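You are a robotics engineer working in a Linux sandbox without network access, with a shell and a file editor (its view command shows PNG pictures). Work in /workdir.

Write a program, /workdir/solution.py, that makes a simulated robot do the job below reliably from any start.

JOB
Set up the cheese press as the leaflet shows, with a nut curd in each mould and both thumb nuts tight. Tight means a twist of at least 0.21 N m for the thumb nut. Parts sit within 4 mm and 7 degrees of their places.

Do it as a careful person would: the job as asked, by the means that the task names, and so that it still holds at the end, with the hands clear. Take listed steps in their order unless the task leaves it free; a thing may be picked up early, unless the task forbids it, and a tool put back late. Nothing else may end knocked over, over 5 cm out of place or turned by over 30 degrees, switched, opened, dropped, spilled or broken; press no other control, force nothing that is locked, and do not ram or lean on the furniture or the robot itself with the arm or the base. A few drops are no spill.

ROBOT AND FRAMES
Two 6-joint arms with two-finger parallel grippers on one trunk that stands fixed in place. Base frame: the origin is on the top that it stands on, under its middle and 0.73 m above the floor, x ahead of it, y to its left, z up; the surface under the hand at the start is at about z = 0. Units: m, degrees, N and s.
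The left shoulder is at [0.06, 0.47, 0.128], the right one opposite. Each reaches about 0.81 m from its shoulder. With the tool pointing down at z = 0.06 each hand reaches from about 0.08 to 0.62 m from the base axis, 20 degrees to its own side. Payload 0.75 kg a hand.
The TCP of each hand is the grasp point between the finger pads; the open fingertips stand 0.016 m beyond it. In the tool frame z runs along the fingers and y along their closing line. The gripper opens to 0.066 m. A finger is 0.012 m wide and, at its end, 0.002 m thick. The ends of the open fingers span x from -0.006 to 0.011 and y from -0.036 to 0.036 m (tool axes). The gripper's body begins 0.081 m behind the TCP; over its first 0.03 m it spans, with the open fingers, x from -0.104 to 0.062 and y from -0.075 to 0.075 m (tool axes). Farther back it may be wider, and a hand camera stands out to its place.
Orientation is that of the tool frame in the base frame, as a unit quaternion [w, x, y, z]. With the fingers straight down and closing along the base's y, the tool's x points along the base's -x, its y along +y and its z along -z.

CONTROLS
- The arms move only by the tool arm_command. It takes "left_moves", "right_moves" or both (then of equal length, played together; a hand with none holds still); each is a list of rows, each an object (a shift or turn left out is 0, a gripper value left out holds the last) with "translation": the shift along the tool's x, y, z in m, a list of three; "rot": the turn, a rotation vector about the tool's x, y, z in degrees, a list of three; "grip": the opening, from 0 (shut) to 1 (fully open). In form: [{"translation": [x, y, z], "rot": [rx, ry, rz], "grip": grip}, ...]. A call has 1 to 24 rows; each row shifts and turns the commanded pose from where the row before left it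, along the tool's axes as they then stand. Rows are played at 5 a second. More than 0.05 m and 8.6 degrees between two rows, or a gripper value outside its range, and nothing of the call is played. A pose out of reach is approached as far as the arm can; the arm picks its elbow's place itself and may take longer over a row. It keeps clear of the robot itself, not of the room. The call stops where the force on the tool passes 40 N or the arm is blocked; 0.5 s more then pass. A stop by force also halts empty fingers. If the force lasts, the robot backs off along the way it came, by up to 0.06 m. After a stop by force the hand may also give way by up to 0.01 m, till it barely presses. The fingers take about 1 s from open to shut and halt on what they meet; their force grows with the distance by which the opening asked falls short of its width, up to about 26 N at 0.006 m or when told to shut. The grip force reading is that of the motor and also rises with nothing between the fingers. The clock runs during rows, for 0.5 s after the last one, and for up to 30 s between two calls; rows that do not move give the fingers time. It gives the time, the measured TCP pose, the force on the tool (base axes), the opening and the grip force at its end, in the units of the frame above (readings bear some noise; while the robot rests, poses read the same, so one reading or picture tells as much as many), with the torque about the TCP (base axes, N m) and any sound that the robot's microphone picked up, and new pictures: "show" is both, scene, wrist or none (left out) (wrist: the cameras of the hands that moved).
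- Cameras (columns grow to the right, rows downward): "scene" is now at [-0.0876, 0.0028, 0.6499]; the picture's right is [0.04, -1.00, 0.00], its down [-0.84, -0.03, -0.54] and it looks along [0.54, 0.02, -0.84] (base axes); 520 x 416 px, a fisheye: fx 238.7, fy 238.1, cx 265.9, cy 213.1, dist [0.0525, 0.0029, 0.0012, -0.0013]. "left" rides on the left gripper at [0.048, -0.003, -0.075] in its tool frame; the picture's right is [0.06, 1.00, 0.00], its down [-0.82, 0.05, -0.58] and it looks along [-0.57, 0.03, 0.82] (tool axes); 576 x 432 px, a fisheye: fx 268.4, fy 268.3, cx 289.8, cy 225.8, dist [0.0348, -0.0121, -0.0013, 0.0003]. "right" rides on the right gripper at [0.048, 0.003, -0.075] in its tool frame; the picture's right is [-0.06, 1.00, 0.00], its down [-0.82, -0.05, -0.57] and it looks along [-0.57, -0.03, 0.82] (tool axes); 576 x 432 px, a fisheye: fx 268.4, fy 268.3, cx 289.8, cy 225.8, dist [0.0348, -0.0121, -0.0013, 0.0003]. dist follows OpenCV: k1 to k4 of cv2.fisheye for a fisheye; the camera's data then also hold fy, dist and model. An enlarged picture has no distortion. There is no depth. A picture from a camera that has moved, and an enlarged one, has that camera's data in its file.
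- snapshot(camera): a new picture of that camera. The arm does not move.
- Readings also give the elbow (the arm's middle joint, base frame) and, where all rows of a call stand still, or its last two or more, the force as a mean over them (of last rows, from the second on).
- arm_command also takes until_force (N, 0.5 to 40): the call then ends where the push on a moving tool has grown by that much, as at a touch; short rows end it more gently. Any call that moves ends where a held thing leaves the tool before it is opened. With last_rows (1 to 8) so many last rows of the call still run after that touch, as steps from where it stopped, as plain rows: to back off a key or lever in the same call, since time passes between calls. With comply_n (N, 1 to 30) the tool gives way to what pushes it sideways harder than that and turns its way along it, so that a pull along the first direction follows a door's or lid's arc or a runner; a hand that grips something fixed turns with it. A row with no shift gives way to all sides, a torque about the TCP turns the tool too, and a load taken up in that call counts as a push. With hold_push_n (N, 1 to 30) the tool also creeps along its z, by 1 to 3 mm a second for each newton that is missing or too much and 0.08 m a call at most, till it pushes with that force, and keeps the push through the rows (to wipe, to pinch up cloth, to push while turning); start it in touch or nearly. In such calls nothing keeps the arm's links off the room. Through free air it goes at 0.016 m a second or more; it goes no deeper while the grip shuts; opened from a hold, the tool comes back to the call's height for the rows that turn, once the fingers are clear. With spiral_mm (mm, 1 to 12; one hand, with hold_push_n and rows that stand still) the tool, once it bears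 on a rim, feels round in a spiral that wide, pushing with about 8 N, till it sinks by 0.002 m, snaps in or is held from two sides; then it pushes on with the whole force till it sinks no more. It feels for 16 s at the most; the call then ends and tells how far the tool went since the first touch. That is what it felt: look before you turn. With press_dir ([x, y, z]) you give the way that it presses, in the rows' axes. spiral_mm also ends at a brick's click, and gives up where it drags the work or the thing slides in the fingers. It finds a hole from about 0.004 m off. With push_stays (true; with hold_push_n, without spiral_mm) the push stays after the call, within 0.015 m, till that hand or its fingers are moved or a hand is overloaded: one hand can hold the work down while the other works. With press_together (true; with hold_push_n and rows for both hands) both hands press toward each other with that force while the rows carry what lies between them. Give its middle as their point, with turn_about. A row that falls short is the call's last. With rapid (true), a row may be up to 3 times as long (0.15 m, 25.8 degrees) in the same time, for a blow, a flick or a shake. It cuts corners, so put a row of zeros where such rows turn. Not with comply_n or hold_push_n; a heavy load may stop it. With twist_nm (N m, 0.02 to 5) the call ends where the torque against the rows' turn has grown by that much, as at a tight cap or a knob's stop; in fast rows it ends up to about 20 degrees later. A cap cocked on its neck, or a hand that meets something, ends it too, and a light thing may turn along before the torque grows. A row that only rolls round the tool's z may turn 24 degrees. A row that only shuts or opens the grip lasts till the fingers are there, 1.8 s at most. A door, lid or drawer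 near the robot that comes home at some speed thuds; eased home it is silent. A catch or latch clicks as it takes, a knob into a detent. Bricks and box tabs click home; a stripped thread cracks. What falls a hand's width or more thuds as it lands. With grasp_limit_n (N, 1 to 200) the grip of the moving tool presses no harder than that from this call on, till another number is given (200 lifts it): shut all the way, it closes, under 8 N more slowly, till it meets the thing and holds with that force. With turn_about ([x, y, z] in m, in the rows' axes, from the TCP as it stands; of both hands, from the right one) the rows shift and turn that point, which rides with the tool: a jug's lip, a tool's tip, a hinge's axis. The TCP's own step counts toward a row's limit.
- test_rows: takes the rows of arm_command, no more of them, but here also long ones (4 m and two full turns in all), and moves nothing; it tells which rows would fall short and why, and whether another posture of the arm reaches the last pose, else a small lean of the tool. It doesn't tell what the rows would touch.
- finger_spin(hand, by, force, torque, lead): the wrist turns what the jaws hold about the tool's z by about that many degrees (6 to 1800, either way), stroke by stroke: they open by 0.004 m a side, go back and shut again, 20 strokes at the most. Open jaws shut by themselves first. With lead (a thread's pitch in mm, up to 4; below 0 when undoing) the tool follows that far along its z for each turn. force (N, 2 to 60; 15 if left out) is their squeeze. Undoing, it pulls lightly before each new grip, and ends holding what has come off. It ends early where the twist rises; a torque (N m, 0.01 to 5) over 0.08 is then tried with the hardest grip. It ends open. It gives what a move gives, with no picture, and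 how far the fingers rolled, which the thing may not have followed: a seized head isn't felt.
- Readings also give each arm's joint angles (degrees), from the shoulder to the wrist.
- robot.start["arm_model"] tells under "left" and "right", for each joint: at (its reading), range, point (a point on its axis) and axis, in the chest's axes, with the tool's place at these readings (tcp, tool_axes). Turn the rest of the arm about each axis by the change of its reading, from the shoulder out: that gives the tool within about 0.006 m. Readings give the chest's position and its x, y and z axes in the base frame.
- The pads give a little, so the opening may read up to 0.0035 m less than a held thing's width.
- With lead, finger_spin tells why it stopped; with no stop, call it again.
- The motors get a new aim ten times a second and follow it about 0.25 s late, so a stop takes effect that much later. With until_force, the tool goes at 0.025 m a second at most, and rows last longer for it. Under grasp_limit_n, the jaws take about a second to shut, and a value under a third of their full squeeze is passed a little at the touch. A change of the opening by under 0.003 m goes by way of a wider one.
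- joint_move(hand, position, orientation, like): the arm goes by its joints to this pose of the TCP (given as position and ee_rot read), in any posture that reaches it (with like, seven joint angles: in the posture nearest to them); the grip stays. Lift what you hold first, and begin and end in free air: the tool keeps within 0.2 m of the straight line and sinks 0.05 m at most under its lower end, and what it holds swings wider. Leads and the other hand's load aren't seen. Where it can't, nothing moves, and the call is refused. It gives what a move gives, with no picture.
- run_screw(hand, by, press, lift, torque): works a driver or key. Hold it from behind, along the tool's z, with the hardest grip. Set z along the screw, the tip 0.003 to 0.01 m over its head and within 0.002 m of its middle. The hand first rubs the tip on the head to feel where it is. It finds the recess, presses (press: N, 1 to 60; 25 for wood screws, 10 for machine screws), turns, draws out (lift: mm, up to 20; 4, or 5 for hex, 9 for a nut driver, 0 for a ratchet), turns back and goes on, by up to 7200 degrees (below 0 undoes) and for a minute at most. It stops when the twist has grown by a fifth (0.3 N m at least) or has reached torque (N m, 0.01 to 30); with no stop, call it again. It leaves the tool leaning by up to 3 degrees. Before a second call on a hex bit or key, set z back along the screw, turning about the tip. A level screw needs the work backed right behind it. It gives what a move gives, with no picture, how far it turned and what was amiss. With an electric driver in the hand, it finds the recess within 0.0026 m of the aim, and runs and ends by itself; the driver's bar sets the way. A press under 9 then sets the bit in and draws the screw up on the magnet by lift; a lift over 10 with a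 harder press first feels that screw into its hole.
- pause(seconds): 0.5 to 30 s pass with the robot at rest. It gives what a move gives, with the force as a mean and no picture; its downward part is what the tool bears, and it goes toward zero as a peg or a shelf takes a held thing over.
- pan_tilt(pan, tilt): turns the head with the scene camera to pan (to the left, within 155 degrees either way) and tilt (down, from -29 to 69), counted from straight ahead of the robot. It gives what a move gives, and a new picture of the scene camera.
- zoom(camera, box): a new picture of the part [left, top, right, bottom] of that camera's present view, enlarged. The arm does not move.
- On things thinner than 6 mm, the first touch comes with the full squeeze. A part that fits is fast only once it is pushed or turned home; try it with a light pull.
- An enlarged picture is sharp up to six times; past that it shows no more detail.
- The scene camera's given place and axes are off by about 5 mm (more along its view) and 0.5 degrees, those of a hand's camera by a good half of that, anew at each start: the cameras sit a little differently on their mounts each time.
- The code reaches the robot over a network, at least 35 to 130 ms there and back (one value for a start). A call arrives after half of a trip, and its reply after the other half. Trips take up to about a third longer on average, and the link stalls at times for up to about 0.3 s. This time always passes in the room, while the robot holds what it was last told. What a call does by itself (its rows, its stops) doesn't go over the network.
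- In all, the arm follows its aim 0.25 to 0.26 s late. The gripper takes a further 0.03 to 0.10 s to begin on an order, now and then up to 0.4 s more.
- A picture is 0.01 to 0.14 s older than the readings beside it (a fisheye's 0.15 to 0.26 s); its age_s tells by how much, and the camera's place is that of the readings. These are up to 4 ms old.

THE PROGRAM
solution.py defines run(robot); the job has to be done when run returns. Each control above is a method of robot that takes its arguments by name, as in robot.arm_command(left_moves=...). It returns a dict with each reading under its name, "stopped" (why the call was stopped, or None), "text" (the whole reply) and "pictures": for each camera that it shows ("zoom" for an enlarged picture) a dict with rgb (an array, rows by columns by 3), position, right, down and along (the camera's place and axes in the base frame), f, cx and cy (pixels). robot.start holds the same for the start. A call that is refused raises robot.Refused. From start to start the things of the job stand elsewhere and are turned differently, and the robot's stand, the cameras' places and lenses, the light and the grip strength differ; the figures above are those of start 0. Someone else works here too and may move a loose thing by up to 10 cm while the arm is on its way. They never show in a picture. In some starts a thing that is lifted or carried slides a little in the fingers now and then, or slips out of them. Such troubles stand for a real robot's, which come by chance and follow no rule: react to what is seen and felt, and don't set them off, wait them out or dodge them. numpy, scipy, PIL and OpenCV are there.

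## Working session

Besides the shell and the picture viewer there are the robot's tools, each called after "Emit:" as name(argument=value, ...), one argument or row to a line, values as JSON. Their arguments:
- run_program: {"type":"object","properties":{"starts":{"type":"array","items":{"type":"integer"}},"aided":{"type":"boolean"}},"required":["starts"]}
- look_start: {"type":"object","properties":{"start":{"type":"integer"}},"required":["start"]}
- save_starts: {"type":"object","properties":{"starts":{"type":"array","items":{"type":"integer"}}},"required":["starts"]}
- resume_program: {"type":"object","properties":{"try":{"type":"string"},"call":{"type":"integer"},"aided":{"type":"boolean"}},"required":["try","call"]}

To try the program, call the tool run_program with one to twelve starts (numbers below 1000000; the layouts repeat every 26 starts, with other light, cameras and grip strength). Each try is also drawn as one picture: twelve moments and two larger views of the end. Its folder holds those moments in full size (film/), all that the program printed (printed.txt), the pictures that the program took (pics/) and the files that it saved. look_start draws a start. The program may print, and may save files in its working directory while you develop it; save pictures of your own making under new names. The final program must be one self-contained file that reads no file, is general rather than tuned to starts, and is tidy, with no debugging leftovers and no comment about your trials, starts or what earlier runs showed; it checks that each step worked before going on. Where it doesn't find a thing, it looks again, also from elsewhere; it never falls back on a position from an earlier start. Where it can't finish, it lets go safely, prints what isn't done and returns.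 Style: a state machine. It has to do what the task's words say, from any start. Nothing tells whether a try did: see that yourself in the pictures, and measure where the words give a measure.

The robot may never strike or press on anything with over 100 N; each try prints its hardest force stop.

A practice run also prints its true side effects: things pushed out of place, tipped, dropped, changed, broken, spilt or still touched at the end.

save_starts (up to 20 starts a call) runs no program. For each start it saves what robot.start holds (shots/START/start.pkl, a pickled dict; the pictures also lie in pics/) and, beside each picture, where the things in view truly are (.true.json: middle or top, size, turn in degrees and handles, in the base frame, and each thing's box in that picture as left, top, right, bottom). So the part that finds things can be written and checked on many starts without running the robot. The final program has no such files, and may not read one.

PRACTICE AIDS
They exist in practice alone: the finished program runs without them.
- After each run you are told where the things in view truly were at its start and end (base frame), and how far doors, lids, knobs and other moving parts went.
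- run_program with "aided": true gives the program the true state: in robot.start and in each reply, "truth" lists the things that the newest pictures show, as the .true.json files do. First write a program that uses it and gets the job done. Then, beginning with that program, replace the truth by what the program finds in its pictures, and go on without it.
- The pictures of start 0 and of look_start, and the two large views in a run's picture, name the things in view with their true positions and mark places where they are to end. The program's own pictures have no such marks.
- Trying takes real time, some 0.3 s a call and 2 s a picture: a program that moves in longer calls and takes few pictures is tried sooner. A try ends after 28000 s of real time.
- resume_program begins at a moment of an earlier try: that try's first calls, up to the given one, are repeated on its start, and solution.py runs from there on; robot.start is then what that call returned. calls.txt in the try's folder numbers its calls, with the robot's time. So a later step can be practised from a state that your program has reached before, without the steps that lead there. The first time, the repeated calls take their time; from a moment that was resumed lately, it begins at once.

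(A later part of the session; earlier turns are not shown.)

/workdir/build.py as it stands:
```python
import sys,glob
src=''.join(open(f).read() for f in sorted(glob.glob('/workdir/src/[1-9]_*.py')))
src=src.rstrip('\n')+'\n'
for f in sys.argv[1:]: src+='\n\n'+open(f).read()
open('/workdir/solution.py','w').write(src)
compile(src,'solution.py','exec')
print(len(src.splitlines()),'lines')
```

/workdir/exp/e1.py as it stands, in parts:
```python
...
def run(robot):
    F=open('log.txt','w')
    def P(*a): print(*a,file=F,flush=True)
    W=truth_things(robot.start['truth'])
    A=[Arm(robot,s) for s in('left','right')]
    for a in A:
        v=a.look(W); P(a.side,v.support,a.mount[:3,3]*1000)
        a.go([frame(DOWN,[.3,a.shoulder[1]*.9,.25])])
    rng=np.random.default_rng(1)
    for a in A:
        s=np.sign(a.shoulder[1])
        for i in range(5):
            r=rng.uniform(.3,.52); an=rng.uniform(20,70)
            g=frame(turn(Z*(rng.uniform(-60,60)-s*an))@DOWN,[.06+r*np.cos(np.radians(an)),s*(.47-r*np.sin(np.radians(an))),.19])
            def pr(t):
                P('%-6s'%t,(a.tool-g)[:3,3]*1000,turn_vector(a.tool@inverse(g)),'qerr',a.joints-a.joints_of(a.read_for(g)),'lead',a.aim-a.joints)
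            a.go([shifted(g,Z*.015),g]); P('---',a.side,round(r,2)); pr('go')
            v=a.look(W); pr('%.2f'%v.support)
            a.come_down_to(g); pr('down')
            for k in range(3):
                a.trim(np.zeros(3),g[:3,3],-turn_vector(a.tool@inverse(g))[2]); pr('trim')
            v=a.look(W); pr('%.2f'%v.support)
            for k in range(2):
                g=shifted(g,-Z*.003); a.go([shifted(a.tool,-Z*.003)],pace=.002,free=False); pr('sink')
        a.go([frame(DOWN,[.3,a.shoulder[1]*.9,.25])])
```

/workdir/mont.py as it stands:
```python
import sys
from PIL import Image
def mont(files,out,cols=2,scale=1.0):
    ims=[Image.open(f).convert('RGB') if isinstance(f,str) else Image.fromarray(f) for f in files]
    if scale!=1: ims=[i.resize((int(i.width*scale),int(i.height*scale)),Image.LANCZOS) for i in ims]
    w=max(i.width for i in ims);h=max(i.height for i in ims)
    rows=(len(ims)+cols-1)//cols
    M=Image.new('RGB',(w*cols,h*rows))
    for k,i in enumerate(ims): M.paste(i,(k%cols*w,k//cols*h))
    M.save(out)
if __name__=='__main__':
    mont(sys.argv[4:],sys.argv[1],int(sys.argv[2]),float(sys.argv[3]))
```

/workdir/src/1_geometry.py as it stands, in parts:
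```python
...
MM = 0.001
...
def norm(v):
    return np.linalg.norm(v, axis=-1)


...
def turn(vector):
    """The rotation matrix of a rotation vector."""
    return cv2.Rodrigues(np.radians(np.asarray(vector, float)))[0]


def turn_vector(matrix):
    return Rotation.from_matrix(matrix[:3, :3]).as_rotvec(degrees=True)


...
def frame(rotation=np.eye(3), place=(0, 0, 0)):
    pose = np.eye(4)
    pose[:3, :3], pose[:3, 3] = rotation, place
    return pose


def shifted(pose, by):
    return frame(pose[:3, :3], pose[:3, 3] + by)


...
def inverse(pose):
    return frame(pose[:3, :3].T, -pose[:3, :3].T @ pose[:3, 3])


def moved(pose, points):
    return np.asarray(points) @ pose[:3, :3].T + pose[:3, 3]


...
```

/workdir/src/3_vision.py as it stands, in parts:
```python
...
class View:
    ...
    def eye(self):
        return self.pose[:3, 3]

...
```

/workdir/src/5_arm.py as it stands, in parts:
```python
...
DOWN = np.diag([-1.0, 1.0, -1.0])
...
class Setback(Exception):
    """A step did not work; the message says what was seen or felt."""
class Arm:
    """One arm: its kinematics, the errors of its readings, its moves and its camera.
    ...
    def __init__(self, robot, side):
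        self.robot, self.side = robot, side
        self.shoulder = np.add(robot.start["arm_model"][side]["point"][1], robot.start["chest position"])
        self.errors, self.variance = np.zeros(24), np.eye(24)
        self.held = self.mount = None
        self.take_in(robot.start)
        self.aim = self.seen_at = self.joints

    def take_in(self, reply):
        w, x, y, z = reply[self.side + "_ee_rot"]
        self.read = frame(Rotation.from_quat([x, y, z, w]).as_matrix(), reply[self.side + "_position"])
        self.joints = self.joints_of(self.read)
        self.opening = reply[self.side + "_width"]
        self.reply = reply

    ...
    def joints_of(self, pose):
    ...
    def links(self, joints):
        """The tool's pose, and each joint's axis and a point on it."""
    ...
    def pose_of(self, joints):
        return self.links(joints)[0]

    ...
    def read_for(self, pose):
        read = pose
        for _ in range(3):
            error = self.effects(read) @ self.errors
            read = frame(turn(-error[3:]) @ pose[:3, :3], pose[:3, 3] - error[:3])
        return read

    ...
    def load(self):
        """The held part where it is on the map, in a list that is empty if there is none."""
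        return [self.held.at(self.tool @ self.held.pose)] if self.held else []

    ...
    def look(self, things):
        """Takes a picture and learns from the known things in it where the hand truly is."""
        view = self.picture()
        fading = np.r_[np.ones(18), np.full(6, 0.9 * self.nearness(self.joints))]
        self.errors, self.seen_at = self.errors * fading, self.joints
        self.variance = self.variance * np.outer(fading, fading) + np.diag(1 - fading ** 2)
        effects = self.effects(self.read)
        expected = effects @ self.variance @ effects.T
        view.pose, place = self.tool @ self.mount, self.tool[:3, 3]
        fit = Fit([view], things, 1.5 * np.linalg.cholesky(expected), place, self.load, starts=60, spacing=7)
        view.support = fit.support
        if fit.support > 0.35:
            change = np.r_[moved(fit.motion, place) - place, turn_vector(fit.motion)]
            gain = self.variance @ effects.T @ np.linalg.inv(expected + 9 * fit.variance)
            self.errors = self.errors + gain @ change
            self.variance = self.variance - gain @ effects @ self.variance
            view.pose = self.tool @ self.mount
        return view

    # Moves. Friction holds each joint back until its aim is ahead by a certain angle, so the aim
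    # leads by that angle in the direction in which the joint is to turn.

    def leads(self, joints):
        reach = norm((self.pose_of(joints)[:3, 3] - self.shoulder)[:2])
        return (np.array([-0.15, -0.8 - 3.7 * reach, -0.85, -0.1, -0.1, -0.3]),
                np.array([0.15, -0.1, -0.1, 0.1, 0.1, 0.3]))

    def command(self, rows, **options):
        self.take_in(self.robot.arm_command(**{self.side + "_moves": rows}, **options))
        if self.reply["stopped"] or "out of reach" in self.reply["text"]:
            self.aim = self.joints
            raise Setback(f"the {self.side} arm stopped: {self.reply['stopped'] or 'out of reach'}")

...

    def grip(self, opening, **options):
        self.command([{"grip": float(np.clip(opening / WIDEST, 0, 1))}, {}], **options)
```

```bash
cd /workdir && d=$(ls -d runs/* | tail -2 | head -1); echo $d; cat $d/log.txt | cut -c1-170 | head -75
```

```text
runs/008_start10
left 0.8137708116282938 [ 48.54  -1.06 -78.84]
right 0.8705821979714291 [ 49.45   1.75 -76.67]
--- left 0.41
go     [ 0.19 -0.18  1.46] [-0.18  0.52 -0.27] qerr [ 0.28  0.05 -0.34 -0.55  0.33  0.59] lead [-0.15 -0.1  -0.1   0.65 -0.1   0.3 ]
0.16   [ 0.18 -0.17  1.45] [-0.18  0.51 -0.27] qerr [ 0.28  0.04 -0.33 -0.55  0.32  0.59] lead [-0.15 -0.1  -0.1   0.65 -0.1   0.3 ]
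down   [ 0.81  0.   -0.03] [-0.05  0.03  0.7 ] qerr [ 0.13  0.04 -0.05 -0.05 -0.03 -0.57] lead [-0.28 -0.14 -0.1   0.69 -0.1   0.27]
trim   [-2.44 -0.75 -1.52] [-0.22  0.9   0.43] qerr [ 0.09  0.07  0.21 -0.92 -0.14 -0.25] lead [-0.24 -0.17 -0.35  0.55  0.3   0.71]
trim   [-1.02 -0.55 -2.7 ] [ 0.15  0.61 -0.3 ] qerr [ 0.08  0.32  0.08 -0.51 -0.02  0.43] lead [-0.23 -0.42 -0.22  0.87 -0.27  0.36]
trim   [ 0.11 -0.08 -2.78] [0.3  0.13 0.52] qerr [ 0.02  0.29  0.14 -0.01 -0.1  -0.5 ] lead [-0.17 -0.39 -0.28  0.71  0.22  0.3 ]
0.17   [ 0.11 -0.07 -2.79] [0.29 0.13 0.52] qerr [ 0.02  0.29  0.14 -0.01 -0.11 -0.5 ] lead [-0.17 -0.39 -0.28  0.71  0.22  0.3 ]
sink   [ 0.14 -0.42 -5.39] [0.38 0.2  0.61] qerr [ 0.02  0.48  0.38 -0.05 -0.43 -0.59] lead [-0.17 -0.29 -0.34  0.75  0.22  0.38]
sink   [ 0.32 -0.41 -4.66] [0.54 0.18 0.59] qerr [ 0.    0.57  0.1   0.04 -0.11 -0.59] lead [-0.15 -0.19  0.16  0.66 -0.41  0.39]
--- left 0.51
go     [-3.98  2.32  5.32] [-0.54 -0.07  0.43] qerr [ 0.11 -1.48  1.47 -0.4  -0.37 -0.36] lead [ 0.15 -1.21 -0.1   0.5  -0.1  -0.3 ]
0.13   [-3.98  2.32  5.32] [-0.54 -0.07  0.43] qerr [ 0.11 -1.48  1.47 -0.4  -0.37 -0.36] lead [ 0.15 -1.21 -0.1   0.5  -0.1  -0.3 ]
down   [-1.03  0.84 10.58] [-0.79 -0.94 -0.13] qerr [ 0.05 -1.2   0.01 -0.1  -0.03  0.17] lead [-0.2  -1.48 -0.1   0.6  -0.1   0.13]
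trim   [ 0.18  0.43 10.69] [-0.81 -1.33  0.37] qerr [ 0.01 -1.18 -0.05  0.11 -0.32 -0.35] lead [-0.16 -1.51 -0.04  0.37 -0.18  0.09]
trim   [-0.75 -1.36  8.66] [-1.23 -1.13 -0.33] qerr [-0.03 -1.26  0.49 -0.36 -0.86  0.26] lead [-0.12 -1.42 -0.58  0.24  0.32  0.05]
trim   [-0.56 -1.05  7.46] [-1.23 -1.15  0.06] qerr [ 0.   -1.32  0.82 -0.34 -1.14 -0.09] lead [-0.15 -1.36 -0.91  0.66  0.66 -0.25]
0.14   [-0.56 -1.05  7.46] [-1.23 -1.15  0.06] qerr [ 0.   -1.33  0.82 -0.34 -1.14 -0.09] lead [-0.15 -1.36 -0.91  0.66  0.66 -0.25]
sink   [-0.63 -0.25 11.92] [-1.15 -1.55  0.05] qerr [-0.05 -1.6   0.43 -0.03 -0.76 -0.1 ] lead [-0.1  -2.42  0.3   0.36 -0.49 -0.23]
sink   [-1.13  0.07 14.05] [-1.62 -2.11  0.07] qerr [-0.03 -2.4   1.37 -0.1  -1.62 -0.11] lead [-0.12 -1.9  -0.61  0.42  0.37 -0.23]
--- left 0.48
go     [-1.25 -1.52  6.57] [-0.82 -0.42  0.17] qerr [-0.09 -0.62 -0.25 -0.35  0.03 -0.27] lead [-0.15 -2.59 -0.1   0.25 -0.1  -0.3 ]
0.15   [-1.25 -1.52  6.57] [-0.82 -0.42  0.17] qerr [-0.09 -0.63 -0.25 -0.35  0.02 -0.27] lead [-0.15 -2.59 -0.1   0.25 -0.1  -0.3 ]
down   [-0.78  0.71  5.07] [-0.42 -0.27 -0.31] qerr [ 0.07 -0.59 -0.03 -0.15  0.15  0.37] lead [ 0.08 -2.   -0.1   0.4  -0.1  -0.07]
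trim   [-0.3   0.51  3.54] [-0.59 -0.46 -0.2 ] qerr [ 0.09 -0.7   0.44 -0.16 -0.47  0.29] lead [ 0.06 -1.89 -0.57  0.4   0.22 -0.53]
trim   [ 0.88 -1.11  3.63] [-1.06 -0.81  0.11] qerr [ 0.09 -0.71  0.45 -0.29 -1.04 -0.02] lead [ 0.06 -1.88 -0.58 -0.02  0.31 -0.42]
trim   [-0.42 -0.8   3.54] [-0.95 -0.46 -0.36] qerr [ 0.08 -0.71  0.47 -0.43 -0.72  0.42] lead [ 0.07 -1.87 -0.61  0.32  0.39 -0.04]
0.14   [-0.42 -0.8   3.54] [-0.95 -0.46 -0.36] qerr [ 0.08 -0.72  0.47 -0.43 -0.72  0.42] lead [ 0.07 -1.87 -0.61  0.32  0.39 -0.04]
sink   [-0.56 -0.47  3.64] [-0.92 -0.35 -0.29] qerr [ 0.12 -0.71  0.44 -0.48 -0.59  0.39] lead [ 0.03 -1.89 -0.06  0.37 -0.23 -0.01]
sink   [-0.2  -0.46  3.64] [-0.95 -0.46 -0.44] qerr [ 0.13 -0.73  0.47 -0.44 -0.7   0.57] lead [ 0.02 -1.87 -0.09  0.33 -0.13 -0.18]
--- left 0.31
go     [ 1.06  0.84 -2.29] [ 0.02  0.15 -0.18] qerr [ 0.34  0.1   0.34 -0.12 -0.34  0.54] lead [-0.15 -0.2  -0.1   0.45 -0.1  -0.3 ]
0.16   [ 1.06  0.84 -2.29] [ 0.02  0.15 -0.18] qerr [ 0.34  0.1   0.34 -0.12 -0.34  0.54] lead [-0.15 -0.2  -0.1   0.45 -0.1  -0.3 ]
down   [-0.01 -0.65  1.72] [-0.1  -0.1   0.02] qerr [-0.09 -0.04 -0.29  0.03  0.19 -0.11] lead [-0.06 -0.06 -0.1   0.42 -0.1  -0.19]
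trim   [-0.54  0.19  0.22] [0.   0.11 0.16] qerr [-0.01 -0.05  0.01 -0.09  0.1  -0.15] lead [-0.14 -0.05 -0.4   0.64  0.35 -0.15]
trim   [ 0.29 -0.57  0.26] [-0.1  -0.36 -0.11] qerr [-0.17 -0.07  0.02  0.25 -0.23 -0.1 ] lead [ 0.02 -0.03 -0.41  0.41  0.1   0.39]
trim   [ 0.31 -0.58 -0.01] [-0.01 -0.43  0.25] qerr [-0.24 -0.03  0.04  0.36 -0.24 -0.55] lead [ 0.09 -0.07 -0.43  0.31  0.3   0.04]
0.16   [ 0.31 -0.58 -0.01] [-0.01 -0.43  0.25] qerr [-0.24 -0.03  0.04  0.36 -0.24 -0.55] lead [ 0.09 -0.07 -0.43  0.31  0.3   0.04]
sink   [ 0.44 -0.45 -0.32] [ 0.04 -0.31  0.31] qerr [-0.16  0.03  0.03  0.29 -0.2  -0.52] lead [ 0.01 -0.13 -0.09  0.38 -0.14  0.  ]
sink   [ 0.71 -0.75  0.  ] [ 0.13 -0.36  0.28] qerr [-0.21  0.14 -0.14  0.38 -0.08 -0.55] lead [ 0.06 -0.2   0.08  0.29 -0.27  0.03]
--- left 0.37
go     [-1.23 -0.61 -0.46] [-0.2   0.53 -0.39] qerr [ 0.09  0.06  0.02 -0.56  0.03  0.55] lead [-0.15 -0.1  -0.1   0.46 -0.1   0.3 ]
0.14   [-1.23 -0.61 -0.46] [-0.2   0.53 -0.39] qerr [ 0.09  0.06  0.02 -0.56  0.03  0.55] lead [-0.15 -0.1  -0.1   0.46 -0.1   0.3 ]
down   [-0.17 -0.17 -1.01] [-0.03 -0.16  0.73] qerr [-0.1  -0.04  0.24  0.13 -0.31 -0.85] lead [-0.05 -0.06 -0.1   0.34 -0.1   0.55]
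trim   [-0.26 -0.27 -1.28] [ 0.15 -0.13 -0.07] qerr [-0.15  0.09  0.14  0.18 -0.16 -0.1 ] lead [ 0.   -0.19  0.    0.35 -0.23  0.52]
trim   [-0.26  0.34 -1.87] [ 0.21 -0.07  0.89] qerr [-0.1   0.05  0.29  0.17 -0.21 -1.01] lead [-0.05 -0.15 -0.15  0.47  0.17  0.51]
trim   [-0.35  0.44 -2.04] [ 0.3  -0.12  0.08] qerr [-0.15  0.07  0.3   0.26 -0.17 -0.27] lead [ 0.   -0.17 -0.16  0.39 -0.26  0.66]
0.14   [-0.35  0.44 -2.04] [ 0.3  -0.12  0.08] qerr [-0.15  0.07  0.3   0.26 -0.17 -0.27] lead [ 0.   -0.17 -0.16  0.39 -0.26  0.66]
sink   [-0.32 -0.04 -1.41] [ 0.06 -0.04  0.04] qerr [-0.08  0.03  0.23  0.07 -0.24 -0.13] lead [-0.07 -0.05 -0.04  0.59 -0.19  0.52]
sink   [-0.74  0.67 -1.36] [ 0.14 -0.12  0.  ] qerr [-0.14 -0.1   0.39  0.17 -0.23 -0.16] lead [-0.01  0.08 -0.2   0.48 -0.2   0.55]
--- right 0.4
go     [ 1.03  1.81 -1.53] [0.22 0.05 0.22] qerr [ 0.06  0.32 -0.13  0.22 -0.25 -0.19] lead [ 0.15 -0.1  -0.1  -0.99 -0.1  -0.3 ]
0.16   [ 1.02  1.81 -1.53] [0.22 0.05 0.22] qerr [ 0.06  0.32 -0.13  0.22 -0.25 -0.19] lead [ 0.15 -0.1  -0.1  -0.99 -0.1  -0.3 ]
down   [ 0.11  0.02 -0.88] [-0.05  0.48 -0.36] qerr [-0.09  0.34 -0.28  0.17  0.39  0.26] lead [-0.06 -0.44 -0.1  -1.16 -0.1   0.04]
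trim   [-0.3  -0.28 -1.47] [-0.17  0.58  0.09] qerr [-0.07  0.35 -0.19  0.11  0.44 -0.17] lead [-0.08 -0.45 -0.19 -1.09 -0.11 -0.23]
trim   [ 0.5   0.01 -3.3 ] [-0.03  0.25 -0.36] qerr [-0.07  0.31  0.22  0.08 -0.3   0.28] lead [-0.08 -0.41 -0.6  -1.04  0.5  -0.06]
trim   [-1.08  3.03 -3.4 ] [ 0.73  0.78 -0.24] qerr [-0.04  0.39  0.14  1.01 -0.16  0.09] lead [-0.11 -0.49 -0.52 -0.75  0.49 -0.48]
0.16   [-1.09  3.03 -3.41] [ 0.73  0.78 -0.24] qerr [-0.04  0.39  0.14  1.01 -0.16  0.09] lead [-0.11 -0.49 -0.52 -0.75  0.49 -0.48]
sink   [-0.41  3.62 -5.99] [ 0.7   1.13 -0.12] qerr [-0.07  0.83  0.05  1.14 -0.18 -0.09] lead [-0.08 -0.54 -0.01 -0.88 -0.07 -0.31]
sink   [-0.43  4.01 -7.89] [ 0.7   1.13 -0.12] qerr [-0.02  0.92  0.3   1.14 -0.52 -0.06] lead [-0.13 -0.18 -0.27 -0.88  0.24 -0.35]
--- right 0.34
go     [-0.38  3.49 -0.  ] [ 0.81  0.44 -0.01] qerr [-0.01  0.25 -0.28  0.93 -0.04 -0.14] lead [ 0.15 -0.35 -0.1  -0.1  -0.1  -0.3 ]
0.20   [-0.38  3.49 -0.  ] [ 0.82  0.44 -0.01] qerr [-0.01  0.25 -0.28  0.93 -0.05 -0.14] lead [ 0.15 -0.35 -0.1  -0.1  -0.1  -0.3 ]
down   [-0.59  0.97 -3.05] [-0.16  0.28 -0.32] qerr [ 0.18  0.3   0.25  0.02 -0.22  0.5 ] lead [-0.03 -0.4  -0.1  -0.12 -0.1  -0.2 ]
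trim   [-1.1  -0.64 -3.51] [-0.73  0.35 -0.17] qerr [ 0.25  0.31  0.32 -0.42  0.06  0.49] lead [-0.1  -0.41 -0.18 -0.01 -0.16 -0.56]
trim   [ 0.3  -0.35 -3.54] [-0.6  -0.1   0.08] qerr [ 0.25  0.27  0.38 -0.57 -0.4   0.25] lead [-0.1  -0.37 -0.23  0.   -0.05 -0.48]
trim   [-0.09  0.35 -3.65] [-0.41  0.01 -0.43] qerr [ 0.25  0.27  0.39 -0.34 -0.43  0.73] lead [-0.1  -0.37 -0.25  0.01 -0.01 -0.12]
0.19   [-0.09  0.35 -3.65] [-0.41  0.01 -0.43] qerr [ 0.25  0.27  0.4  -0.34 -0.43  0.73] lead [-0.1  -0.37 -0.25  0.01 -0.01 -0.12]
sink   [-0.31  0.05 -4.32] [-0.58  0.3  -0.58] qerr [ 0.22  0.45  0.31 -0.32 -0.19  0.85] lead [-0.07 -0.28 -0.03 -0.01 -0.34 -0.23]
sink   [ 0.18  0.64 -4.73] [-0.58  0.3  -0.58] qerr [ 0.25  0.61  0.21 -0.32 -0.25  0.88] lead [-0.11 -0.25  0.07 -0.01 -0.29 -0.27]
--- right 0.36
go     [-0.12  1.82  0.24] [ 0.17  0.18 -0.27] qerr [ 0.08  0.22 -0.31  0.25  0.1   0.32] lead [ 0.15 -0.1  -0.1  -0.15 -0.1  -0.3 ]
0.19   [-0.12  1.82  0.24] [ 0.17  0.18 -0.27] qerr [ 0.08  0.22 -0.31  0.25  0.1   0.32] lead [ 0.15 -0.1  -0.1  -0.15 -0.1  -0.3 ]
```

```bash
cd /workdir && python3 mont.py v/a.png 3 .8 $(ls runs/008_start10/pics/*left.png | head -6)
cat > exp/e2.py <<'E'
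import pickle
np.set_printoptions(precision=2,suppress=True,linewidth=200)
def run(robot):
    F=open('log.txt','w')
    def P(*a): print(*a,file=F,flush=True)
    L=[]
    a=Arm(robot,'right')
    g=frame(turn(Z*30)@DOWN,[.38,-.2,.22])
    def sync():
        q=Rotation.from_matrix(g[:3,:3]).as_quat()
        a.take_in(robot.joint_move(hand='right',position=g[:3,3].tolist(),orientation=[q[3],*q[:3]])); a.aim=a.joints_of(g)
    def raw(qs,tag):
        rows=[]
        for q in qs:
            c=inverse(a.pose_of(a.aim))@a.pose_of(q); a.aim=q
            rows.append({'translation':c[:3,3].tolist(),'rot':turn_vector(c).tolist()})
        a.command(rows+[{}])
        j=np.array(a.reply['right_joint angles'])[[0,1,3,4,5,6]]
        L.append((tag,a.aim,a.joints,j,a.read)); 
    sync()
    for k in (4,3,0,2):
        for d in (1,-1):
            for i in range(16):
                raw([a.aim+np.eye(6)[k]*d*.1],f's{k}{d}')
    q0=a.joints_of(g)
    for k in (0,1,2,3,4,5,0,1,2,3,4,5):
        for n in (1,):
            raw([q0+np.eye(6)[k]*-3*i for i in (1,2,3,4,5,6)],'out')
            raw([q0+np.eye(6)[k]*-3*i-2 for i in (5,4,3,2,1,0)]+[q0-2,q0-2,q0-1,q0-.5,q0-.2,q0],f'b{k}')
    pickle.dump(L,open('l.pkl','wb'))
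E
python3 build.py exp/e2.py
```

```text
688 lines
```

View /workdir/v/a.png

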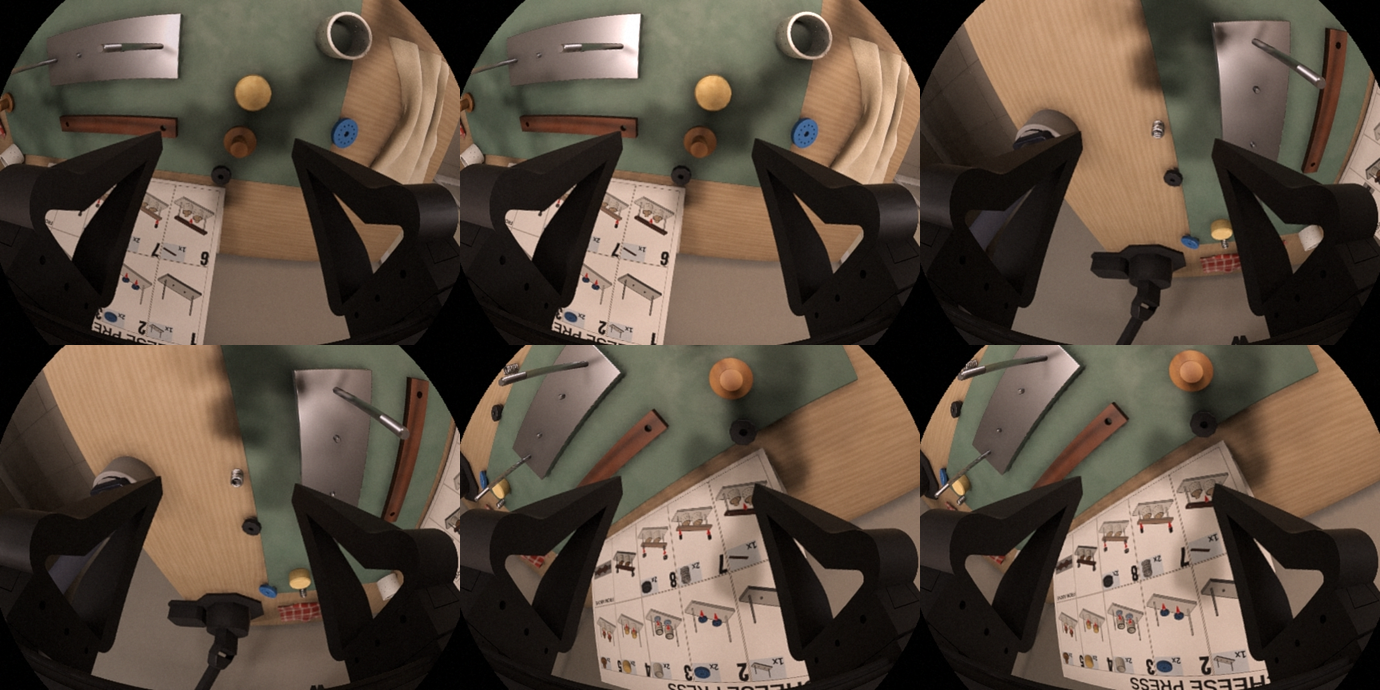

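Emit:
run_program(
  starts=[10],
  aided=true,
)

```text
start 10: the program ran to its end; ended at 190 s after 153 calls; force stops 0; side effects: none; picture: runs/009_start10/film.png
truly, at the start (base frame, m): press base middle [0.305, -0.01, 0.083], turned -90.0 degrees; drain disc middle [0.399, 0.365, 0.011], turned 128.0 degrees; drain disc middle [0.187, -0.344, 0.014], turned -103.0 degrees; cheese mould middle [0.265, 0.317, 0.035], turned 155.0 degrees; cheese mould middle [0.512, -0.367, 0.031], turned -116.0 degrees; nut curd middle [0.36, 0.216, 0.024], turned 26.0 degrees; nut curd middle [0.262, -0.277, 0.024], turned 18.0 degrees; wooden follower middle [0.437, 0.207, 0.028], turned 170.0 degrees; wooden follower middle [0.369, -0.328, 0.028], turned 62.0 degrees; press spring middle [0.173, -0.018, 0.012], turned -162.0 degrees; press spring middle [0.273, -0.345, 0.022], turned 104.0 degrees; cross bar middle [0.425, -0.01, 0.016], turned -90.0 degrees; thumb nut middle [0.497, 0.183, 0.018], turned 2.0 degrees; thumb nut middle [0.179, -0.117, 0.01], turned 147.0 degrees; green prep board middle [0.35, -0.01, 0.005], turned -90.0 degrees; leaflet middle [0.627, -0.02, 0.133], turned -91.0 degrees
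truly, at the end (base frame, m): press base middle [0.305, -0.01, 0.083], turned -90.0 degrees; drain disc middle [0.399, 0.365, 0.011], turned 128.0 degrees; drain disc middle [0.187, -0.344, 0.014], turned -103.0 degrees; cheese mould middle [0.265, 0.317, 0.035], turned 155.0 degrees; cheese mould middle [0.512, -0.367, 0.031], turned -116.0 degrees; nut curd middle [0.36, 0.216, 0.024], turned 26.0 degrees; nut curd middle [0.262, -0.277, 0.024], turned 18.0 degrees; wooden follower middle [0.437, 0.207, 0.028], turned 170.0 degrees; wooden follower middle [0.369, -0.328, 0.028], turned 62.0 degrees; press spring middle [0.173, -0.018, 0.012], turned -162.0 degrees; press spring middle [0.273, -0.345, 0.022], turned 104.0 degrees; cross bar middle [0.425, -0.01, 0.016], turned -90.0 degrees; thumb nut middle [0.497, 0.183, 0.018], turned 2.0 degrees; thumb nut middle [0.179, -0.117, 0.01], turned 147.0 degrees; green prep board middle [0.35, -0.01, 0.005], turned -90.0 degrees; leaflet middle [0.627, -0.02, 0.133], turned -91.0 degrees
```

```bash
cd /workdir && d=$(ls -d runs/* | tail -1); python3 -c "
import pickle,numpy as np
np.set_printoptions(precision=2,suppress=True,linewidth=200)
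L=pickle.load(open('$d/l.pkl','rb'))
for k in (4,3,0,2):
  for d in (1,-1):
    R=[l for l in L if l[0]==f's{k}{d}']
    print(k,d,'lead ik',np.array([(l[1]-l[2])[k] for l in R])); print('     lead rd',np.array([(l[1]-l[3])[k] for l in R])); print('    others std',np.std([l[2] for l in R],0),np.std([l[3] for l in R],0))
for l in L:
  if l[0][0]=='b': print(l[0],l[1]-l[2],l[1]-l[3])
"
```

```text
4 1 lead ik [-0.19 -0.07  0.11  0.21  0.12  0.26  0.35  0.45 -0.14 -0.1   0.07  0.19  0.26  0.37  0.49 -0.06]
     lead rd [-0.24 -0.14  0.06  0.16  0.06  0.16  0.26  0.36 -0.24 -0.14 -0.14 -0.04  0.06  0.16  0.36 -0.04]
    others std [0.1  0.16 0.14 0.04 0.44 0.05] [0.1  0.15 0.13 0.05 0.46 0.06]
4 -1 lead ik [-0.07 -0.36  0.15  0.04 -0.08 -0.2  -0.34 -0.33 -0.46  0.19  0.12 -0.04 -0.18 -0.3  -0.32 -0.53]
     lead rd [-0.14 -0.44  0.06 -0.04 -0.14 -0.24 -0.34 -0.44 -0.54  0.06 -0.04 -0.14 -0.24 -0.34 -0.44 -0.54]
    others std [0.03 0.08 0.05 0.06 0.44 0.03] [0.   0.09 0.04 0.03 0.43 0.05]
3 1 lead ik [-0.01  0.09  0.19  0.29  0.08  0.13  0.23  0.23  0.07  0.17  0.27  0.01  0.11  0.21  0.21  0.31]
     lead rd [0.  0.1 0.2 0.3 0.  0.1 0.2 0.3 0.1 0.2 0.3 0.1 0.2 0.3 0.1 0.2]
    others std [0.02 0.09 0.1  0.44 0.07 0.02] [0.   0.07 0.07 0.44 0.05 0.05]
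3 -1 lead ik [ 0.21  0.11 -0.1  -0.2  -0.3  -0.4  -0.03 -0.13 -0.23 -0.33 -0.18 -0.23 -0.33 -0.43 -0.12 -0.22]
     lead rd [ 0.1  0.  -0.1 -0.2 -0.3 -0.4 -0.1 -0.2 -0.3 -0.4 -0.1 -0.2 -0.3 -0.4 -0.1 -0.2]
    others std [0.03 0.07 0.04 0.39 0.09 0.03] [0.   0.04 0.07 0.42 0.1  0.05]
0 1 lead ik [0.18 0.22 0.19 0.28 0.19 0.28 0.22 0.14 0.22 0.26 0.28 0.25 0.26 0.28 0.33 0.33]
     lead rd [0.16 0.26 0.16 0.26 0.16 0.26 0.16 0.16 0.26 0.26 0.26 0.26 0.26 0.26 0.26 0.36]
    others std [0.43 0.04 0.06 0.04 0.09 0.08] [0.43 0.06 0.07 0.   0.1  0.05]
0 -1 lead ik [ 0.23  0.13 -0.   -0.09 -0.1   0.02  0.    0.02  0.04 -0.06 -0.08 -0.05 -0.07 -0.03 -0.12 -0.12]
     lead rd [ 0.26  0.16  0.06 -0.04 -0.14  0.06  0.06 -0.04  0.06 -0.04 -0.04 -0.04 -0.04 -0.04 -0.14 -0.04]
    others std [0.41 0.02 0.05 0.03 0.07 0.07] [0.4  0.   0.06 0.   0.11 0.08]
2 1 lead ik [-0.26 -0.12 -0.02  0.02  0.06  0.08 -0.05 -0.03 -0.21 -0.16  0.    0.11  0.15  0.04 -0.02  0.  ]
     lead rd [-0.28 -0.18 -0.08  0.02  0.12  0.02  0.02  0.02 -0.08  0.02  0.02  0.12  0.22  0.12  0.12  0.12]
    others std [0.08 0.06 0.43 0.11 0.14 0.07] [0.07 0.05 0.38 0.1  0.12 0.07]
2 -1 lead ik [-0.14 -0.26 -0.36 -0.34 -0.36 -0.55 -0.61 -0.6  -0.34 -0.36 -0.42 -0.44 -0.49 -0.48 -0.4  -0.44]
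     lead rd [ 0.02 -0.08 -0.18 -0.28 -0.38 -0.48 -0.48 -0.58 -0.28 -0.38 -0.38 -0.48 -0.48 -0.48 -0.28 -0.38]
    others std [0.02 0.04 0.42 0.02 0.15 0.05] [0.02 0.   0.39 0.   0.12 0.  ]
b0 [ 0.11 -0.11 -0.04  0.3   0.26  0.13] [ 0.16 -0.08 -0.08  0.3   0.26  0.16]
b1 [ 0.07 -0.11  0.15  0.35  0.17 -0.01] [ 0.06 -0.18  0.22  0.3   0.16 -0.04]
b2 [ 0.04 -0.25  0.34  0.2   0.08  0.06] [ 0.06 -0.28  0.32  0.2  -0.04  0.06]
b3 [ 0.09 -0.34  0.23  0.17 -0.34  0.12] [ 0.16 -0.38  0.32  0.1  -0.44  0.16]
b4 [ 0.07 -0.34  0.54  0.21 -0.29  0.1 ] [ 0.06 -0.28  0.52  0.1  -0.24  0.16]
b5 [ 0.07 -0.21  0.25  0.26 -0.04  0.21] [ 0.06 -0.28  0.42  0.3  -0.24  0.16]
b0 [ 0.19 -0.47  0.59  0.17 -0.58  0.11] [ 0.16 -0.48  0.62  0.2  -0.64  0.16]
b1 [ 0.14 -0.53  0.59  0.17 -0.51  0.06] [ 0.16 -0.58  0.62  0.1  -0.54  0.16]
b2 [ 0.19 -0.43  0.67  0.06 -0.66  0.1 ] [ 0.16 -0.48  0.72  0.2  -0.74  0.16]
b3 [ 0.04 -0.28  0.63  0.31 -0.49 -0.04] [ 0.06 -0.38  0.72  0.3  -0.64  0.06]
b4 [ 0.1  -0.39  0.78  0.26 -0.64 -0.1 ] [ 0.16 -0.48  0.92  0.2  -0.74  0.06]
b5 [ 0.18 -0.27  0.76  0.21 -0.59  0.1 ] [ 0.16 -0.38  0.92  0.2  -0.74  0.06]
```

```bash
cd /workdir && python3 - <<'E'
p='src/5_arm.py'; s=open(p).read()
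s=s.replace("self.errors = self.errors + gain @ change","self.errors = self.errors - gain @ change")
s=s.replace("self.aim = self.seen_at = self.joints","self.aim = self.goal = self.seen_at = self.joints")
i=s.index("    # Moves. Friction"); j=s.index("    def grip(")
s=s[:i]+'''    # Moves. `goal` holds the joint angles last asked for. Coming down, the arm rests near its aim;
    # on the way up, friction holds the shoulder and the elbow back, so their aim has to lead.

    def lead(self, joints):
        return np.array([0, -0.6 - 3.2 * norm((self.pose_of(joints)[:3, 3] - self.shoulder)[:2]), -0.6, 0, 0, 0])

    def command(self, rows, **options):
        self.take_in(self.robot.arm_command(**{self.side + "_moves": rows}, **options))
        if self.reply["stopped"] or "out of reach" in self.reply["text"]:
            self.aim = self.goal = self.joints
            raise Setback(f"the {self.side} arm stopped: {self.reply['stopped'] or 'out of reach'}")

    def play(self, aims):
        rows = []
        for aim in aims:
            change = inverse(self.pose_of(self.aim)) @ self.pose_of(aim)
            count = 1 + int(max(norm(change[:3, 3]) / 0.048, norm(turn_vector(change)) / 8.4))
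            shift, spin = change[:3, 3] / count, turn_vector(change) / count
            rows += [{"translation": (turn(-spin * i) @ shift).tolist(), "rot": spin.tolist()} for i in range(count)]
            self.aim = aim
        rows.append({})
        for first in range(0, len(rows), 24):
            self.command(rows[first:first + 24])

    def line(self, poses, pace):
        path = []
        for end in map(self.read_for, poses):
            start = self.pose_of(self.goal)
            shift, spin = end[:3, 3] - start[:3, 3], turn_vector(end @ inverse(start))
            count = 1 + int(max(norm(shift), norm(spin) * 3.2 * MM) / pace)
            path += [self.joints_of(frame(turn(spin * share) @ start[:3, :3], start[:3, 3] + shift * share))
                     for share in np.arange(1, count + 1) / count]
            self.goal = path[-1]
        return path

    def go(self, up=(), down=(), pace=25 * MM):
        """Moves in straight lines, first up and across through some true poses, then down through others."""
        self.play([joints + self.lead(joints) for joints in self.line(up, pace)] + self.line(down, pace / 2))

    def accept(self):
        """Takes the place at which the arm has come down in free air for the one that was asked."""
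        self.aim = self.goal = self.joints

    def come_down_to(self, pose):
        self.goal = self.joints_of(self.read_for(pose))
        above = self.goal - [0, 0.7, 0.7, 1, -1.4, 1] + self.lead(self.goal)
        self.play([above, above, self.goal, self.goal])
        self.accept()

    def trim(self, point, place, yaw=0.0):
        """Swings the wrist so that a point of the tool frame comes over a place, and turns it by `yaw`."""
        _, axes, points = self.links(self.joints)
        slopes = np.c_[np.radians(np.cross(axes, moved(self.read, point) - points))[3:, :2], axes[3:, 2]].T
        change = np.linalg.solve(slopes, np.r_[(place - moved(self.tool, point))[:2], yaw])
        aim = self.aim + np.r_[0, 0, 0, change]
        away = aim - [0, 0, 0, 1, -1.4, 1]
        self.play([away, away, aim])
        self.accept()

'''+s[j:]
open(p,'w').write(s)
p='exp/e1.py'; s=open(p).read()
s=s.replace("a.go([shifted(g,Z*.015),g]);","a.go([shifted(g,Z*.015)],[g]); a.accept();").replace(",'lead',a.aim-a.joints","")
s=s.replace("a.come_down_to(g); pr('down')","a.come_down_to(g); pr('down'); a.come_down_to(g); pr('down')")
s=s.replace("g=shifted(g,-Z*.003); a.go([shifted(a.tool,-Z*.003)],pace=.002,free=False); pr('sink')","a.play([a.aim+[0,.4,0,0,0,0]]); pr('sink')")
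open(p,'w').write(s)
E
python3 build.py exp/e1.py
```

```text
698 lines
```

Emit:
run_program(
  starts=[10],
  aided=true,
)

```text
start 10: the program ran to its end; ended at 138 s after 106 calls; force stops 0; side effects: none; picture: runs/010_start10/film.png
truly, at the start (base frame, m): press base middle [0.305, -0.01, 0.083], turned -90.0 degrees; drain disc middle [0.399, 0.365, 0.011], turned 128.0 degrees; drain disc middle [0.187, -0.344, 0.014], turned -103.0 degrees; cheese mould middle [0.265, 0.317, 0.035], turned 155.0 degrees; cheese mould middle [0.512, -0.367, 0.031], turned -116.0 degrees; nut curd middle [0.36, 0.216, 0.024], turned 26.0 degrees; nut curd middle [0.262, -0.277, 0.024], turned 18.0 degrees; wooden follower middle [0.437, 0.207, 0.028], turned 170.0 degrees; wooden follower middle [0.369, -0.328, 0.028], turned 62.0 degrees; press spring middle [0.173, -0.018, 0.012], turned -162.0 degrees; press spring middle [0.273, -0.345, 0.022], turned 104.0 degrees; cross bar middle [0.425, -0.01, 0.016], turned -90.0 degrees; thumb nut middle [0.497, 0.183, 0.018], turned 2.0 degrees; thumb nut middle [0.179, -0.117, 0.01], turned 147.0 degrees; green prep board middle [0.35, -0.01, 0.005], turned -90.0 degrees; leaflet middle [0.627, -0.02, 0.133], turned -91.0 degrees
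truly, at the end (base frame, m): press base middle [0.305, -0.01, 0.083], turned -90.0 degrees; drain disc middle [0.399, 0.365, 0.011], turned 128.0 degrees; drain disc middle [0.187, -0.344, 0.014], turned -103.0 degrees; cheese mould middle [0.265, 0.317, 0.035], turned 155.0 degrees; cheese mould middle [0.512, -0.367, 0.031], turned -116.0 degrees; nut curd middle [0.36, 0.216, 0.024], turned 26.0 degrees; nut curd middle [0.262, -0.277, 0.024], turned 18.0 degrees; wooden follower middle [0.437, 0.207, 0.028], turned 170.0 degrees; wooden follower middle [0.369, -0.328, 0.028], turned 62.0 degrees; press spring middle [0.173, -0.018, 0.012], turned -162.0 degrees; press spring middle [0.273, -0.345, 0.022], turned 104.0 degrees; cross bar middle [0.425, -0.01, 0.016], turned -90.0 degrees; thumb nut middle [0.497, 0.183, 0.018], turned 2.0 degrees; thumb nut middle [0.179, -0.117, 0.01], turned 147.0 degrees; cream cloth middle [0.357, 0.5, 0.009], its own corners [[0.234, 0.405, 0.001], [0.241, 0.556, 0.001], [0.479, 0.601, 0.001], [0.478, 0.44, 0.001]], 43% lying open; red cloth middle [0.34, -0.514, 0.005], its own corners [[0.475, -0.444, 0.001], [0.468, -0.589, 0.001], [0.217, -0.615, 0.001], [0.21, -0.478, 0.001]], 56% lying open
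```

```bash
cd /workdir && d=$(ls -d runs/* | tail -1); echo $d; cat $d/log.txt | cut -c1-170 | head -82
```

```text
runs/010_start10
left 0.8116607446766367 [ 48.54  -1.06 -78.84]
right 0.8678013097004117 [ 49.46   1.75 -76.67]
--- left 0.41
go     [1.01 0.85 5.92] [-0.61 -0.76  0.35] qerr [-0.05 -0.73 -0.11  0.47 -0.01 -0.42]
0.82   [-2.46  0.76  6.5 ] [-1.61 -0.76  0.3 ] qerr [-0.32 -1.63  1.03  0.1  -1.18 -0.62]
down   [-1.49 -1.03 -0.22] [0.04 0.23 0.02] qerr [-0.15  0.17 -0.19 -0.19  0.15 -0.16]
down   [-0.48 -0.24  0.29] [-0.26  0.01 -0.38] qerr [-0.02 -0.16  0.17 -0.1  -0.24  0.36]
trim   [ 0.33  1.16 -1.99] [ 0.49 -0.03  0.19] qerr [ 0.    0.14  0.18  0.21  0.12 -0.2 ]
trim   [-0.77  0.74 -2.5 ] [ 0.47  0.37 -0.13] qerr [ 0.02  0.24  0.15 -0.16  0.19  0.15]
trim   [ 1.25 -0.95 -2.6 ] [ 0.14 -0.13  0.2 ] qerr [ 0.03  0.36 -0.01  0.17 -0.27 -0.19]
0.82   [ 0.37 -0.57 -2.56] [0.22 0.2  0.2 ] qerr [ 0.07  0.36 -0.02 -0.1  -0.06 -0.14]
sink   [ 0.58 -1.08 -3.65] [0.22 0.2  0.22] qerr [ 0.06  0.49  0.01 -0.1  -0.22 -0.15]
sink   [ 1.09 -1.69 -6.59] [0.57 0.3  0.17] qerr [ 0.08  0.93 -0.04 -0.06 -0.24 -0.09]
--- left 0.51
go     [ 0.64 -2.41  1.68] [-0.63 -0.05 -0.37] qerr [ 0.01  0.26 -0.79 -0.49  0.12  0.3 ]
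0.80   [ 0.1  -0.11  0.08] [-0.35 -0.21 -0.18] qerr [ 0.06 -0.39  0.66 -0.17 -0.65  0.21]
down   [-0.48  0.9  -1.23] [0.04 0.15 0.27] qerr [ 0.07 -0.22  0.62 -0.06 -0.26 -0.21]
down   [-0.8   1.02  1.99] [-0.05 -0.08 -0.12] qerr [ 0.04 -0.41  0.33  0.01 -0.02  0.16]
trim   [-0.68 -0.49 -2.4 ] [0.02 0.4  0.01] qerr [-0.01  0.16  0.19 -0.22 -0.01 -0.05]
trim   [ 0.73 -0.59 -2.27] [-0.11  0.08  0.17] qerr [ 0.05  0.18  0.12 -0.14 -0.3  -0.14]
trim   [ 0.04  0.43 -2.37] [ 0.23  0.3  -0.11] qerr [0.03 0.23 0.06 0.02 0.09 0.14]
0.81   [-0.54  0.48 -2.61] [ 0.15  0.35 -0.02] qerr [ 0.04  0.03  0.45 -0.09 -0.12  0.04]
sink   [ 0.48  0.18 -5.45] [0.29 0.42 0.  ] qerr [ 0.05  0.37  0.41 -0.   -0.27  0.05]
sink   [ 1.41 -0.42 -8.16] [0.38 0.63 0.  ] qerr [ 0.07  0.85  0.08 -0.06 -0.21  0.06]
--- left 0.48
go     [ 3.7  -0.13 -5.67] [0.39 0.11 0.01] qerr [ 0.18  0.94 -0.48  0.23 -0.13  0.18]
0.81   [ 4.26  0.2  -5.6 ] [ 0.39 -0.09 -0.1 ] qerr [ 0.2   0.86 -0.34  0.36 -0.34  0.33]
down   [-1.38  0.82  9.39] [-0.56 -0.84  0.19] qerr [-0.08 -1.09 -0.01  0.12  0.1  -0.25]
down   [-0.74  0.18 -0.22] [ 0.03 -0.07  0.03] qerr [-0.07 -0.22  0.4   0.07 -0.22 -0.09]
trim   [-1.34 -0.64 -2.39] [ 0.02  0.29 -0.1 ] qerr [-0.09  0.    0.46 -0.17 -0.23  0.  ]
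trim   [ 0.97 -0.11 -2.91] [ 0.32 -0.29 -0.21] qerr [-0.11  0.13  0.34  0.43 -0.48  0.14]
trim   [-0.13  0.49 -2.96] [0.54 0.02 0.25] qerr [-0.13  0.16  0.31  0.39 -0.1  -0.34]
0.82   [-0.04  0.39 -3.09] [0.43 0.09 0.23] qerr [-0.08  0.17  0.32  0.27 -0.14 -0.29]
sink   [ 0.57 -0.72 -5.45] [0.35 0.23 0.14] qerr [-0.07  0.48  0.26  0.12 -0.34 -0.2 ]
sink   [ 0.89 -0.84 -8.99] [0.56 0.52 0.27] qerr [-0.04  0.83  0.36  0.08 -0.43 -0.31]
--- left 0.31
go     [ 1.91 -0.46 -2.4 ] [ 0.18 -0.22 -0.1 ] qerr [ 0.07  0.35  0.09  0.29 -0.41  0.12]
0.78   [ 1.74 -0.83 -2.52] [-0.01 -0.21 -0.33] qerr [ 0.07  0.29  0.17  0.18 -0.59  0.38]
down   [-1.13  0.16  5.06] [-0.82 -0.29  0.01] qerr [-0.03 -0.82 -0.11 -0.2   0.08 -0.01]
down   [ 0.08  0.57 -0.87] [ 0.16 -0.13  0.15] qerr [-0.05 -0.02  0.19  0.19 -0.1  -0.23]
trim   [-0.53  0.47 -1.7 ] [0.42 0.13 0.15] qerr [-0.11  0.19  0.12  0.11  0.11 -0.27]
trim   [-0.21 -0.04 -1.83] [ 0.1   0.01 -0.09] qerr [-0.06  0.1   0.25  0.05 -0.25  0.02]
trim   [-0.44  0.57 -2.5 ] [ 0.36  0.01 -0.25] qerr [-0.13  0.14  0.34  0.19 -0.16  0.09]
0.79   [-0.43  0.49 -2.75] [ 0.33  0.07 -0.15] qerr [-0.09  0.16  0.36  0.12 -0.2   0.03]
sink   [ 0.41 -0.71 -3.61] [ 0.18  0.02 -0.13] qerr [-0.06  0.35  0.32  0.08 -0.51  0.05]
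sink   [ 0.42 -0.72 -5.14] [ 0.43  0.27 -0.12] qerr [-0.01  0.63  0.32  0.01 -0.44  0.1 ]
--- left 0.37
go     [2.17 0.02 2.73] [-0.43 -0.18  0.12] qerr [ 0.31 -0.15 -0.34 -0.06  0.02  0.2 ]
0.79   [2.72 0.02 3.55] [-0.52 -0.13  0.12] qerr [ 0.43 -0.15 -0.5  -0.16  0.12  0.33]
down   [-0.81 -0.84 -0.97] [-0.09 -0.15 -0.16] qerr [-0.21 -0.02  0.22  0.08 -0.34 -0.06]
down   [-1.79  0.02  0.61] [-0.2   0.25 -0.01] qerr [-0.07 -0.22  0.16 -0.32  0.01 -0.02]
trim   [ 0.11  0.35 -1.66] [ 0.31 -0.03  0.32] qerr [-0.06  0.15  0.12  0.18 -0.03 -0.39]
trim   [ 0.52  0.25 -1.76] [ 0.31 -0.05  0.08] qerr [-0.02  0.21  0.08  0.2  -0.04 -0.12]
trim   [-0.78  0.52 -2.01] [ 0.35  0.34 -0.33] qerr [-0.    0.2   0.14 -0.11  0.14  0.34]
0.77   [-0.82  0.38 -1.86] [ 0.33  0.42 -0.3 ] qerr [ 0.02  0.23  0.07 -0.19  0.2   0.34]
sink   [ 0.08 -0.89 -2.47] [ 0.19  0.1  -0.29] qerr [-0.07  0.35  0.03  0.02 -0.16  0.22]
sink   [ 0.3  -1.41 -5.72] [ 0.59  0.36 -0.35] qerr [-0.07  0.83  0.03 -0.01 -0.18  0.28]
--- right 0.4
go     [-0.52 -0.6   7.09] [ 0.85 -0.72 -0.24] qerr [-0.26 -0.94 -0.1   0.44  0.01 -0.06]
0.76   [-1.48 -1.71  6.66] [ 0.81 -1.04 -0.39] qerr [-0.26 -1.37  0.57  0.27 -0.49  0.11]
down   [ 0.41  0.23 -1.65] [-0.19  0.08  0.33] qerr [ 0.07  0.22  0.02 -0.14 -0.09 -0.25]
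down   [-0.8   0.72  1.77] [ 0.19 -0.09 -0.03] qerr [ 0.08 -0.22 -0.05  0.13  0.09  0.09]
trim   [-0.18 -1.28  0.54] [-0.28 -0.06  0.09] qerr [-0.01 -0.1   0.03 -0.28  0.14 -0.08]
trim   [-0.88 -0.39 -0.67] [0.   0.34 0.09] qerr [-0.07  0.03  0.09  0.15  0.18 -0.16]
trim   [ 1.42  0.43 -0.7 ] [ 0.23 -0.32 -0.26] qerr [-0.07  0.03  0.09  0.07 -0.51  0.18]
0.77   [ 0.99  0.09 -0.78] [ 0.24 -0.44 -0.27] qerr [-0.06 -0.15  0.35  0.02 -0.7   0.2 ]
sink   [ 1.49  0.4  -3.1 ] [ 0.09 -0.23 -0.27] qerr [-0.03  0.18  0.35 -0.02 -0.78  0.23]
sink   [ 1.7   0.5  -5.62] [-0.08  0.09 -0.27] qerr [-0.03  0.51  0.38 -0.03 -0.78  0.24]
--- right 0.34
go     [1.22 0.64 0.61] [ 0.05  0.03 -0.46] qerr [-0.06  0.24 -0.4   0.06  0.15  0.39]
0.79   [0.93 1.95 1.64] [ 0.25  0.33 -0.34] qerr [-0.04  0.39 -0.78  0.39  0.52  0.25]
down   [-0.97 -1.25  2.36] [ 0.08 -0.47  0.59] qerr [ 0.02 -0.62  0.28 -0.19 -0.1  -0.54]
down   [0.32 0.66 0.22] [-0.13  0.08 -0.08] qerr [ 0.1   0.2  -0.27 -0.07  0.21  0.19]
trim   [-0.58  0.46 -1.3 ] [-0.25  0.27  0.17] qerr [ 0.16  0.22 -0.01 -0.07  0.15 -0.01]
trim   [-0.27  0.26 -2.72] [-0.38  0.46  0.08] qerr [ 0.1   0.44  0.01 -0.07  0.14  0.04]
trim   [ 0.13 -0.53 -2.83] [-0.67  0.27 -0.08] qerr [ 0.15  0.42  0.06 -0.41  0.11  0.28]
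0.79   [ 0.37 -0.39 -2.7 ] [-0.69  0.3  -0.07] qerr [ 0.15  0.49 -0.05 -0.42  0.19  0.28]
sink   [ 0.88 -0.09 -4.41] [-0.75  0.4  -0.49] qerr [ 0.14  0.72  0.   -0.41  0.02  0.69]
sink   [ 0.98 -0.09 -6.03] [-0.87  0.59 -0.49] qerr [ 0.13  0.93  0.07 -0.41 -0.03  0.68]
--- right 0.36
go     [1.   0.14 2.52] [ 0.21 -0.33 -0.4 ] qerr [-0.05 -0.15 -0.3  -0.08  0.07  0.36]
0.78   [0.81 0.2  2.95] [ 0.26 -0.38 -0.43] qerr [-0.02 -0.23 -0.29 -0.08  0.06  0.42]
```

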